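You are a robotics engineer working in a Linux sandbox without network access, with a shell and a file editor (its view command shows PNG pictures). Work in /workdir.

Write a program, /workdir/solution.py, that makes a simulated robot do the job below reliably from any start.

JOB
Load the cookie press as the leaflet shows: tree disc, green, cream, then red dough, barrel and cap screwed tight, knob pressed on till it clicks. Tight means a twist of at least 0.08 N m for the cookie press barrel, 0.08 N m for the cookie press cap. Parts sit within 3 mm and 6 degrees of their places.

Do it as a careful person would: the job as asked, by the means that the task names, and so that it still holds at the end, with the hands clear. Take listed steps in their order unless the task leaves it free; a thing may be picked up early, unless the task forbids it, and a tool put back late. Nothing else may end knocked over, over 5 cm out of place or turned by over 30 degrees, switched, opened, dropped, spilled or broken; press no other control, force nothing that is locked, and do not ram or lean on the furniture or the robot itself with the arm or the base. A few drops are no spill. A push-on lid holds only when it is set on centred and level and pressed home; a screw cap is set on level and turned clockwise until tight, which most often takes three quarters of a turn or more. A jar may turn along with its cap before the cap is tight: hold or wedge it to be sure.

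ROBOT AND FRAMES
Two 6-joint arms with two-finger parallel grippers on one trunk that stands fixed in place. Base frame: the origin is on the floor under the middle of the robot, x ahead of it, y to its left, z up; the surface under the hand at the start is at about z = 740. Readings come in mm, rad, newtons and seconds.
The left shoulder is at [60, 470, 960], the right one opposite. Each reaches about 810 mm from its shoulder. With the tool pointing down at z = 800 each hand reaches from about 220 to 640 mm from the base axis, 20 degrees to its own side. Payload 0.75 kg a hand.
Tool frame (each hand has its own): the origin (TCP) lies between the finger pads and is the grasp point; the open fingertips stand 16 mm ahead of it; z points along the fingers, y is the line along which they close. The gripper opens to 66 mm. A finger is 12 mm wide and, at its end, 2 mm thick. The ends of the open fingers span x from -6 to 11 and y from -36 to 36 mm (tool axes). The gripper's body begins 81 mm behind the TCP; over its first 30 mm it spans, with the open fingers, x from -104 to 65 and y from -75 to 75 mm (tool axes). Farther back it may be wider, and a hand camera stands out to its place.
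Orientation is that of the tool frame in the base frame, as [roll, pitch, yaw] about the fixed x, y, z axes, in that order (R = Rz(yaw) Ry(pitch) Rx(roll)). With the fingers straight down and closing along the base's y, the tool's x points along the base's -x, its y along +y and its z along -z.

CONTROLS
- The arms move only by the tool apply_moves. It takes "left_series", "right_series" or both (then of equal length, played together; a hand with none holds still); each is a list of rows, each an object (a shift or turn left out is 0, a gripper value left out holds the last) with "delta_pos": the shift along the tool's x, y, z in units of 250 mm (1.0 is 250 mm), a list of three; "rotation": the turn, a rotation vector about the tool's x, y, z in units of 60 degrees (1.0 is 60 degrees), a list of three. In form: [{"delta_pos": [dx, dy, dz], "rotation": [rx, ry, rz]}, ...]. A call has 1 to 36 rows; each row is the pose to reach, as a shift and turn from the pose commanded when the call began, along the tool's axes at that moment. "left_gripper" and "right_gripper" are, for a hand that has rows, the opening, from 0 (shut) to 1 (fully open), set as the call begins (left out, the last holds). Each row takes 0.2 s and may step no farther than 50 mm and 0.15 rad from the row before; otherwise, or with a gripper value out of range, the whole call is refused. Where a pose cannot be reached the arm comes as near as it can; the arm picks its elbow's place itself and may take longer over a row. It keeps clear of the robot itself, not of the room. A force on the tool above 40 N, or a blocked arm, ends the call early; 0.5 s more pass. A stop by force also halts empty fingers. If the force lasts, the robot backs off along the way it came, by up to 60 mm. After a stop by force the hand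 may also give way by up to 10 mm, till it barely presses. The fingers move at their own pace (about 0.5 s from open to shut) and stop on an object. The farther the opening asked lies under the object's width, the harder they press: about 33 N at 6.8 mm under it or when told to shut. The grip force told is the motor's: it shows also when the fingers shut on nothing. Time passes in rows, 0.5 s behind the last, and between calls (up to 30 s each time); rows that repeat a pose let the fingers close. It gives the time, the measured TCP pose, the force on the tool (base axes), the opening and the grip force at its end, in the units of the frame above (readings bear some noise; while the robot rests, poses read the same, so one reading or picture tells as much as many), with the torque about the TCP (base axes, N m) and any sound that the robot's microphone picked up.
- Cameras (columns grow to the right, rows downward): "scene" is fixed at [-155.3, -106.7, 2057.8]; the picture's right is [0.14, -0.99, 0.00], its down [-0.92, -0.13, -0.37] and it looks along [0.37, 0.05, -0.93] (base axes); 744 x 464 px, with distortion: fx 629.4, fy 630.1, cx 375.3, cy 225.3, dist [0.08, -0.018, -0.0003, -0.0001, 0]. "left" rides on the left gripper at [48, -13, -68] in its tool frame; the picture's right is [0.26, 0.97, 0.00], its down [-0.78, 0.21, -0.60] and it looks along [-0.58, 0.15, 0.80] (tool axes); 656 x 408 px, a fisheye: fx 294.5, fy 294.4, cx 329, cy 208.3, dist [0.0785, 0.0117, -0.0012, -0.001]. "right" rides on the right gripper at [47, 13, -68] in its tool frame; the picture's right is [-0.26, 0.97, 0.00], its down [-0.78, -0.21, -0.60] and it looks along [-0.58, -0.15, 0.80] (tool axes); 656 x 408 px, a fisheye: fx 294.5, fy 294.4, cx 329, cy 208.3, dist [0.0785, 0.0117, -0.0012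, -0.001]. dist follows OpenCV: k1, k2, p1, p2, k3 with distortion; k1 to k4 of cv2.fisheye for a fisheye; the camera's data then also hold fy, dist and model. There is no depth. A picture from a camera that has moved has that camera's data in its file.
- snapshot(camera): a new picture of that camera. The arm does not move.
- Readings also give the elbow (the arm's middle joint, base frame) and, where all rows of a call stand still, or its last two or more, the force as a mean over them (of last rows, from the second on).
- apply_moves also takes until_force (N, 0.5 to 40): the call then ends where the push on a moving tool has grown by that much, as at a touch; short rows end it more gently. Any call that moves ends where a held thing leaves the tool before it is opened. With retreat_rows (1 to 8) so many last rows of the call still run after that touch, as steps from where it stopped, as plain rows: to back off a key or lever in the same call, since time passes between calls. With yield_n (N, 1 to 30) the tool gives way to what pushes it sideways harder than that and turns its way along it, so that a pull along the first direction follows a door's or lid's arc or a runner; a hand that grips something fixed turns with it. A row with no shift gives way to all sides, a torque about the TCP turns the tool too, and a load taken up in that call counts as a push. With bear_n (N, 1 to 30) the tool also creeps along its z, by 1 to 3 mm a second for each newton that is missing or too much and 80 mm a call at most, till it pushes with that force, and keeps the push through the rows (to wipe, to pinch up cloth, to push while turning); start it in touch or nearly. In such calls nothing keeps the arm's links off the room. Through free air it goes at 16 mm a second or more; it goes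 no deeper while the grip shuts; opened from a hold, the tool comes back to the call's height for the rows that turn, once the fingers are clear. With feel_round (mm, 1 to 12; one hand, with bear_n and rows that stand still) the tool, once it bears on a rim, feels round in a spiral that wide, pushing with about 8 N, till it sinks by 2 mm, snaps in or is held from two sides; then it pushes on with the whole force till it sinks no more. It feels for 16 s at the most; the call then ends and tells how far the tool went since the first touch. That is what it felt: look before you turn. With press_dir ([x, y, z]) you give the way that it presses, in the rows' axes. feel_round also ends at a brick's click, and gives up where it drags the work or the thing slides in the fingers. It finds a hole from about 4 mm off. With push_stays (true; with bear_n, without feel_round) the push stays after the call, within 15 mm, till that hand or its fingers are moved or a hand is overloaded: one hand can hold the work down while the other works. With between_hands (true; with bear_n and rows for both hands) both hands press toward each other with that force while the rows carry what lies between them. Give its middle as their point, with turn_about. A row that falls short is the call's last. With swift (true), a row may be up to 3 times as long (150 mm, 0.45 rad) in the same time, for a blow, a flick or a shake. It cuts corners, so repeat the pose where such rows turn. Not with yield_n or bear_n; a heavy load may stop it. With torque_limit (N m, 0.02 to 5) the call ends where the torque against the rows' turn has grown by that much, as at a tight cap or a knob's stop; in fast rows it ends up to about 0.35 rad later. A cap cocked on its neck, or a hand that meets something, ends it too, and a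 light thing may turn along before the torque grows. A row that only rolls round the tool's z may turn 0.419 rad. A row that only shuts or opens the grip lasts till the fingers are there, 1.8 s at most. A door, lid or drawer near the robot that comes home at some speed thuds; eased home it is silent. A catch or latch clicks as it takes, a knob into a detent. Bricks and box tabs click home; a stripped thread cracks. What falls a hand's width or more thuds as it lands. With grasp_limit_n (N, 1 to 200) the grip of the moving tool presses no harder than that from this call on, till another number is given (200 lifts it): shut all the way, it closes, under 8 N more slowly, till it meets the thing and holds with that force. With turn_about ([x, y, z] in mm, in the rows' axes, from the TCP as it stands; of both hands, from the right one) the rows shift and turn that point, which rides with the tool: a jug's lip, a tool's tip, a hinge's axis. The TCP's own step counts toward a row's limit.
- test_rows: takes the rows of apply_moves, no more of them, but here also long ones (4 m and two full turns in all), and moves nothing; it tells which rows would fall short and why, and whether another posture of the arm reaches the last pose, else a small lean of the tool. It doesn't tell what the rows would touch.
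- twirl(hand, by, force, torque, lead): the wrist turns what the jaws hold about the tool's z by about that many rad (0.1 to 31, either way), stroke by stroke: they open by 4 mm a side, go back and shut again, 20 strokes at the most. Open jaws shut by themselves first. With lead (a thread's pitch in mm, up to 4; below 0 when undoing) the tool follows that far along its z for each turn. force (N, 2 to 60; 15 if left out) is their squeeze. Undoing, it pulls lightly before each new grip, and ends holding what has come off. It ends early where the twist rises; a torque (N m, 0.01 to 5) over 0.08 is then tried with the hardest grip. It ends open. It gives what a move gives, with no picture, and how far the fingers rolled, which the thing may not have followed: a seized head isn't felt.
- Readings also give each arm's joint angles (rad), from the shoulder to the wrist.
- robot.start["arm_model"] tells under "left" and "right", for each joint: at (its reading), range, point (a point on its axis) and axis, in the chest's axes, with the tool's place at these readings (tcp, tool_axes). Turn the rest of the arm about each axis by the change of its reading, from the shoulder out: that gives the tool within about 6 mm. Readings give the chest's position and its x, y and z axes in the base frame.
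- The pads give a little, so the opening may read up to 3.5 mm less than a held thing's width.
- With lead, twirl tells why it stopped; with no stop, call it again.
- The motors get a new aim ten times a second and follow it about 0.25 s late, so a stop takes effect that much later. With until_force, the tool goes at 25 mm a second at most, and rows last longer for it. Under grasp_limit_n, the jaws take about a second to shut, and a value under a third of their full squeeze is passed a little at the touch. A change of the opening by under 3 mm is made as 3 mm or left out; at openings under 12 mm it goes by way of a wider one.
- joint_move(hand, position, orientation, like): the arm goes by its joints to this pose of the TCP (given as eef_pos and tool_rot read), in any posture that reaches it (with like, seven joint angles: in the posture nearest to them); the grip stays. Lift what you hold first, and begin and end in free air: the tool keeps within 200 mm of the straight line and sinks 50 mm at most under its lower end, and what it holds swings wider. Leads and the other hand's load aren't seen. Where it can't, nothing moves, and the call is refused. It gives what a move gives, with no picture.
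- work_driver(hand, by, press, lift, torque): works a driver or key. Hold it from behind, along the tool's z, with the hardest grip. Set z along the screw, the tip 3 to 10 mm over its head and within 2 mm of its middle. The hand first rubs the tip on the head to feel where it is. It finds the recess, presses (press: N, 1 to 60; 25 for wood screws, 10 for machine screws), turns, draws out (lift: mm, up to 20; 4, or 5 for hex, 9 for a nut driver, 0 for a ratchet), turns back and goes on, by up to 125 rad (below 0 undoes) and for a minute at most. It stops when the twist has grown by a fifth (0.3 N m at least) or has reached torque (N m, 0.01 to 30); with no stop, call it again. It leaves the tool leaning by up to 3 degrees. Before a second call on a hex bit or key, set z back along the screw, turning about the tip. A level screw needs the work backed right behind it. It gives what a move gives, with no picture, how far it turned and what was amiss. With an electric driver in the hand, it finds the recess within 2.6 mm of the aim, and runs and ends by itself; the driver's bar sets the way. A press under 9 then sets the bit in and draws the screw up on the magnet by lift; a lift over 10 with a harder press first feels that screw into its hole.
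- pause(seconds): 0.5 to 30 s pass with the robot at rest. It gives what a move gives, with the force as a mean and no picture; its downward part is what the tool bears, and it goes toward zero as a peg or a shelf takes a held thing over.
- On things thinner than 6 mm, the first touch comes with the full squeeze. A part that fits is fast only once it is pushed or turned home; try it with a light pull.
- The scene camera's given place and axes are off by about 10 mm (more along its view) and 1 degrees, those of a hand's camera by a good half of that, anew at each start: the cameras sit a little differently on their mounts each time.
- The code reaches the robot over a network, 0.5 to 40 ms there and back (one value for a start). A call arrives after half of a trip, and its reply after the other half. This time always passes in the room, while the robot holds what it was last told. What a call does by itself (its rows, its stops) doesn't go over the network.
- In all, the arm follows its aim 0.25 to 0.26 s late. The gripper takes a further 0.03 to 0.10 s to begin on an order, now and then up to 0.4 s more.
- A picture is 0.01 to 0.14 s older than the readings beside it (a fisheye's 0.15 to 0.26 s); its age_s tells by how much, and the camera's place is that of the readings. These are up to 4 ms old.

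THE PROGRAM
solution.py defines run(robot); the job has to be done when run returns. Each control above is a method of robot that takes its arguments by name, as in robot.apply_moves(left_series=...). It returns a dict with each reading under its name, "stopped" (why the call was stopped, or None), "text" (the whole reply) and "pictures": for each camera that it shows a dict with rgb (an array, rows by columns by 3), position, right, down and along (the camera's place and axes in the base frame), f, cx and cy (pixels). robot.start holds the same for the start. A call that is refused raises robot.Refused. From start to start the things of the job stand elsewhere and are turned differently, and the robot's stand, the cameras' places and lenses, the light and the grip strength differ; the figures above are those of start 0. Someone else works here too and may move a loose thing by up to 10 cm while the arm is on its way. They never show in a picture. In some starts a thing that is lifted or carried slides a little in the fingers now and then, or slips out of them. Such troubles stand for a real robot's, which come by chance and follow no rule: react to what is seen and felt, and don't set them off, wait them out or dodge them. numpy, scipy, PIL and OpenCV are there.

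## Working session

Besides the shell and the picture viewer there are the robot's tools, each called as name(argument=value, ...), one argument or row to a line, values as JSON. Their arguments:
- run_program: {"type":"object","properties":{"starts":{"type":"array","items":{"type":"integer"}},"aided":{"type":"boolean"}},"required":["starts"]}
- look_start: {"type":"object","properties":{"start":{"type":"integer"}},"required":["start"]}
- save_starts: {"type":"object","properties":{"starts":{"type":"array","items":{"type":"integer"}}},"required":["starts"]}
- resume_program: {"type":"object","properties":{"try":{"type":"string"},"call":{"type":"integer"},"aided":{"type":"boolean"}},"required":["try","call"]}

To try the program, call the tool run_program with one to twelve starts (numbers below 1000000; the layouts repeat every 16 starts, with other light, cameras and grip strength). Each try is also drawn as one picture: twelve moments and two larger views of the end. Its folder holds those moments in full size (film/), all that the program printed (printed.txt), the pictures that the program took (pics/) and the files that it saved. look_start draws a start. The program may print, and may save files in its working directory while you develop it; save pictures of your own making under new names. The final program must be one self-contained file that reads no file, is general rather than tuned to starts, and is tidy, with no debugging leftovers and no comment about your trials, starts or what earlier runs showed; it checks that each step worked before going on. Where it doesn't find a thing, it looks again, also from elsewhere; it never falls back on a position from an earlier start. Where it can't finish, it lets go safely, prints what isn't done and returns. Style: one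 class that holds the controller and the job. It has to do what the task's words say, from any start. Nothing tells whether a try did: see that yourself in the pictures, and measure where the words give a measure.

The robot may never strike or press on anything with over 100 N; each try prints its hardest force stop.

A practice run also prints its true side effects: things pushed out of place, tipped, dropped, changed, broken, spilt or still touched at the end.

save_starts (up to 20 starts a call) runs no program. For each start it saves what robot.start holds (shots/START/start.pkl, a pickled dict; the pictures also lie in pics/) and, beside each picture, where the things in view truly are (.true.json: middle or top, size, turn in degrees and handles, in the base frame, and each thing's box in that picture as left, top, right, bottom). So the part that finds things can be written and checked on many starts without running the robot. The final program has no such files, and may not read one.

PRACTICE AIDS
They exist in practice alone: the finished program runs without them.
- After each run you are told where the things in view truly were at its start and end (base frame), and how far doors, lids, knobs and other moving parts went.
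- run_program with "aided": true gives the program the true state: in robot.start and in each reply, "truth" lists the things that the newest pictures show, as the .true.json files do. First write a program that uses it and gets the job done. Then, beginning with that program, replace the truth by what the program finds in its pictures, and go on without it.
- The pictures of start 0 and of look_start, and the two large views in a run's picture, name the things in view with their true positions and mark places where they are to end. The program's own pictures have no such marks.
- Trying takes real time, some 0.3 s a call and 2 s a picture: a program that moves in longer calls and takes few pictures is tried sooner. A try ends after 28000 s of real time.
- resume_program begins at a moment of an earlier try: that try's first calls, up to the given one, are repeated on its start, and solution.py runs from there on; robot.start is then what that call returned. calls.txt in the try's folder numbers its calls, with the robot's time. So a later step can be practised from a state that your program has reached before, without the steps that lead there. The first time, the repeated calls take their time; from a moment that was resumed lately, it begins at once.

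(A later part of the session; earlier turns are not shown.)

```bash
cd /workdir; ls; cat build.py; cat py; wc -l src/*; cat src/10_kin.py
```

```text
__pycache__
ba.pkl
build.py
dv.py
exp.py
fing.pkl
kin.py
mot.py
pics
press.py
py
rec.py
runs
shapes.py
shots
solution.py
src
start0
tools
views.pkl
vis.py
import glob
s=''.join(open(f).read()+('\n' if not f.split('/')[-1].startswith(('6','7','8')) else '') for f in sorted(glob.glob('/workdir/src/*.py')))
import re
s=re.sub(r'\n{4,}','\n\n\n',s).rstrip()+'\n'
open('/workdir/press.py','w').write(s); print(s.count('\n'),'lines')
#!/bin/bash
cd /workdir; PYTHONPATH=$PYTHONPATH:/workdir OMP_NUM_THREADS=1 OPENBLAS_NUM_THREADS=1 exec python3 "$@"
  161 src/10_kin.py
  123 src/20_shapes.py
  220 src/30_camera.py
    6 src/55_const.py
   92 src/60_motion.py
   51 src/65_survey.py
  653 total
"""Loads the cookie press: disc, barrel, three doughs, plunger, cap and knob.

Lengths are in mm, angles in rad and forces in N. Every part is a solid of revolution, and its
pose is the middle of its underside together with the direction of its axis.
"""
import itertools
from types import SimpleNamespace as Record

import cv2
import numpy as np
from scipy.spatial.transform import Rotation

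UP = np.array([0.0, 0.0, 1.0])
TABLE_Z, BOARD_Z = 740.0, 750.0
BOARD_HALF = np.array([165.0, 400.0])

# ---------------------------------------------------------------- kinematics

SIDE = {"left": -1.0, "right": 1.0}
SHOULDER = {hand: np.array([60.0, -470.0 * side, 960.0]) for hand, side in SIDE.items()}
UPPER_ARM, FOREARM, HAND = np.array([59.55, 0.0, 300.0]), 300.0, 199.8
JOINT_LOW = np.array([-2.4, -1.6, 0.45, -1.45, -1.5, -2.75])
JOINT_HIGH = np.array([2.4, 1.1, 2.85, 1.45, 2.05, 2.75])
FRICTION = np.array([2.0, 10.5, 8.0, 3.0, 4.5, 4.0]) * 1e-3  # how far each joint trails its aim
STIFFNESS = np.array([43.0, 265.0, 227.0, 10.4, 37.1, 10.4])  # N m per rad


def norm(v):
    return np.linalg.norm(v, axis=-1)


def unit(v):
    return v / (norm(v)[..., None] + 1e-12)


def rot(vector):
    return Rotation.from_rotvec(vector).as_matrix()


def unrot(matrix):
    return Rotation.from_matrix(matrix).as_rotvec()


def turn(axis, angle):
    """Rotation matrices about the x (0), y (1) or z (2) axis."""
    i, j = (axis + 1) % 3, (axis + 2) % 3
    m = np.zeros(np.shape(angle) + (3, 3))
    m[..., axis, axis] = 1
    m[..., i, i] = m[..., j, j] = np.cos(angle)
    m[..., j, i] = np.sin(angle)
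    m[..., i, j] = -m[..., j, i]
    return m


def frame(axis):
    """The smallest rotation that takes z to the given axis."""
    pivot = np.cross(UP, axis)
    if norm(pivot) < 1e-9:
        pivot = np.array([1e-9, 0.0, 0.0])
    return rot(pivot / norm(pivot) * np.arctan2(norm(pivot), axis[2]))


def heading(azimuth):
    return np.array([np.cos(azimuth), np.sin(azimuth), 0.0])


def bearing(hand, point):
    """Azimuth of a point as seen from that hand's shoulder."""
    d = point[:2] - SHOULDER[hand][:2]
    return np.arctan2(d[1], d[0])


def pointing(azimuth, tilt=0.0, roll=0.0):
    """Tool axes with the fingers down, leaning by tilt toward the azimuth, then rolled."""
    return turn(2, azimuth) @ turn(1, np.pi - tilt) @ turn(2, roll)


def forward(hand, q):
    """TCP, tool axes, elbow and wrist for joint angles q, one set or many."""
    s = SIDE[hand]
    upper = turn(2, s * q[..., 0]) @ turn(1, q[..., 1])
    fore = upper @ turn(1, q[..., 2])
    axes = fore @ turn(2, s * q[..., 3]) @ turn(1, q[..., 4]) @ turn(2, s * q[..., 5])
    elbow = SHOULDER[hand] + upper @ UPPER_ARM
    wrist = elbow + fore[..., 2] * FOREARM
    return wrist + axes[..., 2] * HAND, axes, elbow, wrist


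def jacobian(hand, q):
    """Shift (rows 0 to 2) and turn (rows 3 to 5) of the tool for each joint."""
    p, axes = forward(hand, q + np.vstack([np.zeros(6), np.eye(6) * 1e-6]))[:2]
    return np.hstack([p[1:] - p[0], unrot(axes[1:] @ axes[0].T)]).T * 1e6


def inverse(hand, p, axes):
    """Joint angles for tool poses; NaN where the arm is too short."""
    s = SIDE[hand]
    w = p - axes[..., 2] * HAND - SHOULDER[hand]
    upper, slant = norm(UPPER_ARM), np.arctan2(UPPER_ARM[0], UPPER_ARM[2])
    c = (norm(w) ** 2 - upper ** 2 - FOREARM ** 2) / (2 * upper * FOREARM)
    bend = np.arccos(np.where(abs(c) < 1, c, np.nan))
    swing = np.arctan2(w[..., 1], w[..., 0])
    lift = (np.arctan2(norm(w[..., :2]), w[..., 2])
            - np.arctan2(FOREARM * np.sin(bend), upper + FOREARM * np.cos(bend)))
    m = np.swapaxes(turn(2, swing) @ turn(1, lift + bend), -1, -2) @ axes
    k = np.where(m[..., 0, 2] < 0, -1.0, 1.0)
    return np.stack([s * swing, lift - slant, bend + slant,
                     s * np.arctan2(k * m[..., 1, 2], k * m[..., 0, 2]),
                     k * np.arccos(np.clip(m[..., 2, 2], -1, 1)),
                     s * np.arctan2(k * m[..., 2, 1], -k * m[..., 2, 0])], -1)


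def within_limits(q):
    return ((q > JOINT_LOW) & (q < JOINT_HIGH)).all(-1)


def radius(hand, point):
    return norm(point[..., :2] - SHOULDER[hand][:2])


def flex(arm, q):
    """True joint angles less the motors' readings: fixed offsets and sag under the arm's weight."""
    p, axes, _, wrist = forward(arm.hand, q)
    r = radius(arm.hand, p)
    error = np.zeros(q.shape) + arm.model[:6]
    error[..., 1] += arm.model[6] * r / 400
    error[..., 2] += arm.model[7] * (np.sin(q[..., 1] + q[..., 2]) + 0.4 * norm(axes[..., :2, 2]))
    error[..., 4] += arm.model[8] * (radius(arm.hand, wrist) - r) / 200
    return error


def tool_pose(arm, q=None):
    """True TCP and tool axes for motor readings q, by default the present ones."""
    q = arm.q if q is None else q
    p, axes = forward(arm.hand, q + flex(arm, q))[:2]
    return p + arm.model[9:12], axes


def solve(arm, p, axes):
    """Motor readings at which the tool truly has this pose."""
    q = inverse(arm.hand, p - arm.model[9:12], axes)
    return q - flex(arm, q - flex(arm, q))


def read_joints(hand, reply):
    """Joint readings, sharpened by the reading of the tool's pose."""
    q = np.delete(np.array(reply[hand + "_joint angles"], float), 2)
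    p, axes = forward(hand, q)[:2]
    told = Rotation.from_euler("xyz", reply[hand + "_tool_rot"]).as_matrix()
    weight = np.repeat([1 / 0.15, 1 / 0.001], 3)
    miss = np.r_[reply[hand + "_eef_pos"] - p, unrot(told @ axes.T)] * weight
    rows = np.vstack([jacobian(hand, q) * weight[:, None], np.eye(6) / 0.0006])
    return q + np.linalg.lstsq(rows, np.r_[miss, np.zeros(6)], rcond=None)[0]


def trail(arm, q):
    """Where the joints come to rest less their aim, for the arm's way of travel and push."""
    droop = np.array([0, -4 + 17 * radius(arm.hand, forward(arm.hand, q)[0]) / 400, 7, 0, 0, 0]) * 1e-3
    load = jacobian(arm.hand, q)[2] * arm.push / 1000 / STIFFNESS if arm.push else 0
    return droop - arm.way * FRICTION + arm.trim + load
```

```bash
cd /workdir; cat src/20_shapes.py src/30_camera.py
```

```text
# ---------------------------------------------------------------- shapes

# Cross-sections as (radius, height, whether that corner shows as a line inside the silhouette).
PROFILES = {
    "foot": [(17.3, 0, 0), (34.2, 0, 0), (34.2, 3, 1), (27.4, 10, 0), (27.4, 28, 1), (23.9, 28, 1),
             (23.9, 10.8, 0), (17.3, 10.8, 0)],
    "disc": [(0, 0, 0), (22.8, 0, 0), (22.8, 3, 0), (0, 3, 0)],
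    "barrel": [(20, 0, 0), (22.7, 0, 1), (22.7, 125, 1), (20, 125, 0)],
    "dough": [(0, 0, 0), (16.9, 0, 0), (18.4, 1.5, 0), (18.4, 26.5, 0), (16.9, 28, 0), (0, 28, 0)],
    "plunger": [(0, 0, 0), (19.2, 0, 0), (19.2, 11.7, 1), (5.7, 11.7, 1), (5.7, 98, 0), (4.5, 100, 0),
                (0, 100, 0)],
    "cap": [(23.5, 0, 0), (27, 0, 0), (27, 17, 1), (11, 17, 1), (11, 26, 1), (6.35, 26, 1),
            (6.35, 15, 0), (23.5, 15, 0)],
    "knob": [(0, 0, 0), (14.4, 0, 0), (14.4, 12.5, 0), (17, 13, 0), (19.7, 17, 0), (19.7, 25, 0),
             (18.3, 28, 0), (15, 29, 0), (0, 29, 0)],
}
GRID = 6  # cells per mm of a shape's cross-section


def make_shape(layers):
    """Samples the rims and flanks of a stack of parts, given as (kind, height of its underside)."""
    profiles = [(kind, np.array(PROFILES[kind], float) + [0, z, 0]) for kind, z in layers]
    reach, height = np.vstack([p for _, p in profiles])[:, :2].max(0)
    solid = np.zeros((int(height * GRID) + 13, int(reach * GRID) + 13), np.uint8)
    rims, flanks = [], []
    for kind, p in profiles:
        if kind != "barrel":
            corners = np.c_[np.where(p[:, 0] == 0, -2, p[:, 0]), p[:, 1] + 1] * GRID
            cv2.fillPoly(solid, [np.round(corners).astype(np.int32)], 1)
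        along = np.roll(p, -1, 0)[:, :2] - p[:, :2]
        normals = unit(np.c_[along[:, 1], -along[:, 0]])
        for i, (r, z, line) in enumerate(p):
            angles = np.linspace(0, 2 * np.pi, int(r * 3), endpoint=False)
            rims += [(r, z, a, *normals[i - 1], *normals[i], line, kind == "barrel") for a in angles]
            count = int(norm(along[i]) / 2)
            if normals[i, 0] > 0.05 and count > 1:
                flanks += [(*(p[i, :2] + along[i] * t), *normals[i]) for t in (np.arange(count) + 0.5) / count]
    return Record(rims=np.array(rims), flanks=np.array(flanks).reshape(-1, 4), radius=reach, height=height,
                  solid=cv2.erode(solid, np.ones((3, 3), np.uint8)) > 0, profiles=[p for _, p in profiles])


SHAPES = {kind: make_shape([(kind, 0)]) for kind in PROFILES}


def make_body(shape, base, axis=UP):
    return Record(shape=shape, base=np.array(base, float), axis=np.array(axis, float))


def on_axis(body, height):
    return body.base + body.axis * height


def middle(body):
    return on_axis(body, body.shape.height / 2)


def hides(body, points, eye):
    """Which of the points lie behind the body's opaque material, seen from eye."""
    shape, rays = body.shape, unit(eye - points)
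    size = np.hypot(shape.radius, shape.height / 2)
    nearest = ((middle(body) - points) * rays).sum(1)
    near = norm(points + rays * np.maximum(nearest, 0)[:, None] - middle(body)) < size
    steps = np.maximum(nearest[near, None] + np.arange(-size, size, 1.0), 0.7)
    local = (points[near, None] + rays[near, None] * steps[..., None] - body.base) @ frame(body.axis)
    rows = np.clip(((local[..., 2] + 1) * GRID + 0.5).astype(int), 0, shape.solid.shape[0] - 1)
    columns = np.minimum((norm(local[..., :2]) * GRID + 0.5).astype(int), shape.solid.shape[1] - 1)
    near[near] = shape.solid[rows, columns].any(1)
    return near


def outline(body, eye, others=()):
    """Points and tangents of the body's silhouette and sharp rims that can be seen from eye."""
    axes = frame(body.axis)
    e = (eye - body.base) @ axes
    out, azimuth = max(norm(e[:2]), 1e-6), np.arctan2(e[1], e[0])
    r, z, a, r0, z0, r1, z1, line, clear = body.shape.rims.T
    before, after = (nr * (out * np.cos(a - azimuth) - r) + nz * (e[2] - z) > 0 for nr, nz in ((r0, z0), (r1, z1)))
    keep = np.where(clear > 0, line > 0, (before != after) | (before & (line > 0)))
    r, z, a = r[keep], z[keep], a[keep]
    points, tangents = [np.c_[r * np.cos(a), r * np.sin(a), z]], [np.c_[-np.sin(a), np.cos(a), 0 * a]]
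    r, z, nr, nz = body.shape.flanks.T
    c = (r - nz * (e[2] - z) / nr) / out
    r, z, nr, nz, c = (v[abs(c) < 1] for v in (r, z, nr, nz, c))
    for a in (azimuth + np.arccos(c), azimuth - np.arccos(c)):
        points.append(np.c_[r * np.cos(a), r * np.sin(a), z])
        tangents.append(np.c_[-nz * np.cos(a), -nz * np.sin(a), nr])
    points, tangents = np.vstack(points) @ axes.T + body.base, np.vstack(tangents) @ axes.T
    for screen in (body, *others):
        seen = ~hides(screen, points, eye)
        points, tangents = points[seen], tangents[seen]
    return points, tangents


def board_outline(board, eye):
    """Points of the board's silhouette, with tangents that have the board on their left."""
    axes, points, tangents = turn(2, board[2]), [], []
    for i, sign in itertools.product((0, 1), (-1, 1)):
        out = axes[:, i] * sign
        edge = np.r_[board[:2], 0] + out * BOARD_HALF[i]
        edge[2] = TABLE_Z if (eye - edge) @ out > 0 else BOARD_Z
        spots = np.arange(12 - BOARD_HALF[1 - i], BOARD_HALF[1 - i] - 11, 6.0)
        points.append(edge + spots[:, None] * np.cross(UP, out))
        tangents.append(np.tile(np.cross(UP, out), (len(spots), 1)))
    return np.vstack(points), np.vstack(tangents)


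# One finger in tool axes, y counted from its pad: three sharp edges, and two hulls that cover it.
FINGER_EDGES = [((18.5, 21.3, -31), (8.9, 2.03, 15.5), 0.2, 0.95, 16), ((8.9, 0.05, 15.5), (-0.74, 0, 15.3), 0.2, 0.8, 5),
                ((-0.74, 0, 15.3), (-17.45, 4.55, -31), 0.05, 0.9, 16)]
FINGER_WAIST = [(20, 23, -36), (20, 0, -36), (-19, 4.5, -36), (-19, 23, -36)]
FINGER_HULLS = [FINGER_WAIST + [(8.9, 2, 15.5), (8.9, 0, 15.5), (-0.8, 0, 15.5), (-0.8, 2, 15.5)],
                FINGER_WAIST + [(x, y, z) for x, z in ((28, -42), (28, -64), (-45, -64)) for y in (0, 32)]]


def finger_outline(width):
    """Points and tangents of both fingers' sharp edges, in tool axes."""
    points, tangents = [], []
    for (a, b, first, last, count), sign in itertools.product(FINGER_EDGES, (-1, 1)):
        a, b = ((np.array(v) + [0, width / 2, 0]) * [1, sign, 1] for v in (a, b))
        points.append(a + (b - a) * np.linspace(first, last, count)[:, None])
        tangents.append(np.tile(unit(b - a), (count, 1)))
    return np.vstack(points), np.vstack(tangents)

# ---------------------------------------------------------------- pictures


def camera_pose(arm, q):
    p, axes = tool_pose(arm, q)
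    return p + axes @ (arm.mount[0] + arm.model[12:15]), axes @ rot(arm.model[15:18]) @ arm.mount[1]


def make_view(arm, picture):
    image = cv2.GaussianBlur(np.asarray(picture["rgb"], np.float32), (0, 0), 0.7)
    view = Record(arm=arm, q=arm.q, width=arm.width, image=image, edges=None, k=np.array(picture["dist"]),
                  f=np.array([picture["f"], picture["fy"]]), c=np.array([picture["cx"], picture["cy"]]))
    place_camera(view)
    mask_fingers(view)
    return view


def place_camera(view):
    view.eye, view.axes = camera_pose(view.arm, view.q)


def project(view, points):
    """Pixels of points in the base frame, through the fisheye lens."""
    local = (points - view.eye) @ view.axes
    r = norm(local[..., :2]) + 1e-9
    angle = np.minimum(np.arctan2(r, local[..., 2]), 1.6)
    s, k = angle ** 2, view.k
    return local[..., :2] * (angle * (1 + s * (k[0] + s * (k[1] + s * (k[2] + s * k[3])))) / r)[..., None] * view.f + view.c


def mask_fingers(view):
    """Marks the pixels that show the room: not the fingers, nor the dark rim of the lens."""
    free = np.zeros(view.image.shape[:2], np.uint8)
    cv2.circle(free, tuple(int(v) for v in view.c), 335, 1, -1)
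    p, axes = tool_pose(view.arm, view.q)
    for hull, sign in itertools.product(FINGER_HULLS, (-1, 1)):
        corners = (np.array(hull) + [0, view.width / 2, 0]) * [1, sign, 1]
        points = corners[:, None, None] + (corners[None] - corners[:, None])[:, :, None] * np.linspace(0, 0.5, 4)[:, None]
        pixels = project(view, points.reshape(-1, 3) @ axes.T + p)
        cv2.fillConvexPoly(free, cv2.convexHull(pixels.astype(np.int32)), 0)
    view.free = cv2.erode(free, np.ones((7, 7), np.uint8), borderValue=0)


def sample(image, pixels):
    flat = pixels.reshape(-1, 2).astype(np.float32)
    padded = np.vstack([flat, np.zeros((-len(flat) % 256 + 256, 2), np.float32)]).reshape(-1, 256, 2)
    values = cv2.remap(image, padded, None, cv2.INTER_LINEAR)
    return values.reshape(-1, *image.shape[2:])[:len(flat)].reshape(*pixels.shape[:-1], *image.shape[2:])


def across(view, points, tangents):
    """Pixels of outline points, and the direction across the outline there."""
    pixels = project(view, points)
    along = unit(project(view, points + tangents * 0.1) - pixels)
    return pixels, np.stack([-along[..., 1], along[..., 0]], -1)


def find_edges(view, points, tangents, reach, board=False, masked=True):
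    """Looks across an outline for the nearest clear edge; for the board, for the end of the blue."""
    pixels, normals = across(view, points, tangents)
    height, width = view.free.shape
    seen = sample(view.free, pixels) > 0 if masked else (abs(pixels - view.c) < [width / 2 - 12, height / 2 - 12]).all(1)
    points, pixels, normals = points[seen], pixels[seen], normals[seen]
    steps = np.arange(-reach - 1.5, reach + 1.6, 0.5)
    lines = pixels[:, None] + steps[:, None] * normals[:, None]
    colours = sample(view.image, lines)
    change = (colours[:, 4:] - colours[:, :-4]) / 2
    if board:
        slope = np.maximum(change[..., 0] - change[..., 2], 0) * (sample(view.free, lines[:, 2:-2]) > 0)
    else:
        slope = norm(change)
    peak = (slope[:, 1:-1] >= slope[:, :-2]) & (slope[:, 1:-1] >= slope[:, 2:])
    merit = peak * slope[:, 1:-1] ** (2 if board else 0.5) * np.exp(-0.5 * (steps[3:-3] / (0.6 * reach)) ** 2)
    best = merit.argmax(1)
    a, b, c = (slope[np.arange(len(best)), best + i] for i in range(3))
    strength = np.where(merit.max(1, initial=0) > 0, b, 0)
    slopes = np.stack([((project(view, points + step) - pixels) * normals).sum(1) for step in np.eye(3) * 0.01], 1) * 100
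    return Record(points=points, slopes=slopes, weight=strength ** 2 / (strength ** 2 + (100 if board else 16)),
                  offset=steps[best + 3] + 0.25 * (a - c) / np.minimum(a - 2 * b + c, -1e-6))


def edge_support(view, points, tangents, shifts, masked=True):
    """For each shift of an outline: the summed evidence of edges along it, and how many points are in view."""
    if view.edges is None:
        gx, gy = (cv2.Sobel(view.image, cv2.CV_32F, *order) / 8 for order in ((1, 0), (0, 1)))
        view.edges = cv2.GaussianBlur(np.stack([(gx * gx - gy * gy).sum(2), 2 * (gx * gy).sum(2)], -1), (0, 0), 0.8)
    normals = across(view, points, tangents)[1]
    pixels = project(view, points + shifts[:, None])
    doubled = np.c_[normals[:, 0] ** 2 - normals[:, 1] ** 2, 2 * normals[:, 0] * normals[:, 1]]
    energy = (sample(view.edges, pixels) * doubled).sum(2)
    size = np.sqrt(abs(energy))
    seen = sample(view.free, pixels) > 0 if masked else np.ones(energy.shape, bool)
    return (np.where(energy > 0, 1, -0.5) * size / (size + 6) * seen).sum(1), seen.sum(1)


def lattice(axes, reach, step):
    """Shifts along the given axes, up to reach either way."""
    ranges = [np.arange(-int(r / step), int(r / step) + 1) * step for r in reach]
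    return np.array(list(itertools.product(*ranges)), float) @ axes.T


def robust_step(rows, offsets, weights, scale, stiffness, drift):
    """Least-squares step that plays down outliers; a prior of that stiffness pulls the drift back."""
    step = np.zeros(rows.shape[1])
    for width in (3 * scale, 1.5 * scale, scale, scale):
        w = weights / (1 + ((offsets - rows @ step) / width) ** 2) / scale ** 2
        step = np.linalg.solve(rows.T @ (rows * w[:, None]) + np.diag(stiffness), rows.T @ (w * offsets) - stiffness * drift)
    return step


def fit_body(body, views, spread, axes=np.eye(3), others=(), reaches=(5, 3, 2, 2)):
    """Moves a body onto its edges. The spread of three shifts and three turns along axes says how freely."""
    body, drift, stiffness = make_body(body.shape, body.base, body.axis), np.zeros(6), 1 / np.array(spread, float) ** 2
    for reach in reaches:
        centre = middle(body)
        found = [find_edges(view, *outline(body, view.eye, others), reach) for view in views]
        rows = np.vstack([np.hstack([f.slopes @ axes, np.cross(f.points - centre, f.slopes) @ axes]) for f in found])
        offsets, weights = np.concatenate([f.offset for f in found]), np.concatenate([f.weight for f in found])
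        step = robust_step(rows, offsets, weights * 0.3, 0.3 * reach, stiffness, drift)
        drift += step
        body.axis = rot(axes @ step[3:]) @ body.axis
        body.base = centre + axes @ step[:3] - body.axis * body.shape.height / 2
    body.count = len(offsets)
    body.match = (weights * np.exp(-0.5 * ((offsets - rows @ step) / 0.7) ** 2)).sum() / (len(offsets) + 10)
    return body


def search_body(body, views, shifts, others=()):
    """The shifted copy of a body whose outline has the best support."""
    support, count = np.sum([edge_support(view, *(v[::2] for v in outline(body, view.eye, others)), shifts)
                             for view in views], 0)
    merit = support / (count + 20)
    best = make_body(body.shape, body.base + shifts[merit.argmax()], body.axis)
    best.support = merit.max()
    return best


# ---------------------------------------------------------------- calibration

# Expected size of the errors: joint offsets, sag, shift of the shoulder, shift and turn of the camera.
MODEL_SPREAD = np.array([0.05] * 6 + [0.015] * 3 + [3.0] * 3 + [5.0] * 3 + [0.015] * 3)


def blueness(image):
    return (image[..., 2] - image[..., 0]) / (image[..., 2] + image[..., 0] + 100)


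def find_board(views):
    """Rough place of the board as (x, y, yaw): where its rectangle covers the most blue."""
    grid = np.stack(np.meshgrid(np.arange(0, 1000, 10.0), np.arange(-800, 800, 10.0), BOARD_Z, indexing="ij"), -1)[:, :, 0]
    votes = np.zeros(grid.shape[:2], np.float32)
    for view in views:
        pixels = project(view, grid)
        votes += np.where(blueness(sample(view.image, pixels)) > 0.06, 1, -1) * sample(view.free, pixels)
    cover = cv2.blur(np.sign(votes), (81, 33), borderType=cv2.BORDER_CONSTANT)
    return np.r_[grid[np.unravel_index(cover.argmax(), cover.shape)][:2], 0.0]


def finger_edges(view):
    p, axes = tool_pose(view.arm, view.q)
    points, tangents = finger_outline(view.width)
    return points @ axes.T + p, tangents @ axes.T


def find_mount(arm, views):
    """Shifts the camera on its mount until the fingers' edges fall where the pictures show them."""
    shifts = lattice(np.eye(3), (11, 11, 15), 1.0)
    support = sum(edge_support(view, *finger_edges(view), shifts @ tool_pose(arm, view.q)[1].T, masked=False)[0]
                  for view in views)
    arm.model[12:15] -= shifts[support.argmax()]
    for view in views:
        place_camera(view)
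        mask_fingers(view)


def camera_slopes(view):
    """Shift and turn of the camera for each entry of its arm's model."""
    rows = []
    for step in np.eye(len(MODEL_SPREAD)) * 1e-6:
        eye, axes = camera_pose(Record(hand=view.arm.hand, mount=view.arm.mount, model=view.arm.model + step), view.q)
        rows.append(np.r_[eye - view.eye, unrot(axes @ view.axes.T)] * 1e6)
    return np.array(rows).T


def calibrate(arms, views, board, landmarks, reaches):
    """Adjusts both arms' models, the board and the upright landmarks to the edges in all views."""
    size = len(MODEL_SPREAD)
    spread = np.r_[MODEL_SPREAD, MODEL_SPREAD, 100, 100, 0.1, np.tile([20, 20, 0.3], len(landmarks))]
    for reach in reaches:
        blocks = []
        for view in views:
            first, slopes = size * arms.index(view.arm), camera_slopes(view)
            near = min(reach, 4)
            features = [("fingers", find_edges(view, *finger_edges(view), near, masked=False)),
                        ("board", find_edges(view, *board_outline(board, view.eye), reach, board=True))]
            features += [(i, find_edges(view, *outline(body, view.eye), near)) for i, body in enumerate(landmarks)]
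            for owner, f in features:
                rows = np.zeros((len(f.offset), len(spread)))
                rows[:, first:first + size] = -np.hstack([f.slopes, np.cross(f.points - view.eye, f.slopes)]) @ slopes
                if owner == "fingers":
                    rows[:, first:first + 12] = 0
                elif owner == "board":
                    rows[:, 2 * size:2 * size + 2] = f.slopes[:, :2]
                    rows[:, 2 * size + 2] = np.cross(f.points - np.r_[board[:2], 0], f.slopes)[:, 2]
                else:
                    rows[:, 2 * size + 3 + 3 * owner:2 * size + 6 + 3 * owner] = f.slopes
                scale = 0.25 * (reach if owner == "board" else near)
                blocks.append((rows / scale, f.offset / scale, f.weight * 0.2))
        drift = np.r_[arms[0].model, arms[1].model, np.zeros(len(spread) - 2 * size)]
        step = robust_step(*(np.concatenate(v) for v in zip(*blocks)), 1.0, 1 / spread ** 2, drift)
        for i, arm in enumerate(arms):
            arm.model += step[i * size:(i + 1) * size]
        board += step[2 * size:2 * size + 3]
        for body, shift in zip(landmarks, step[2 * size + 3:].reshape(-1, 3)):
            body.base[:2] += shift[:2]
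        for view in views:
            place_camera(view)
    for view in views:
        mask_fingers(view)
```

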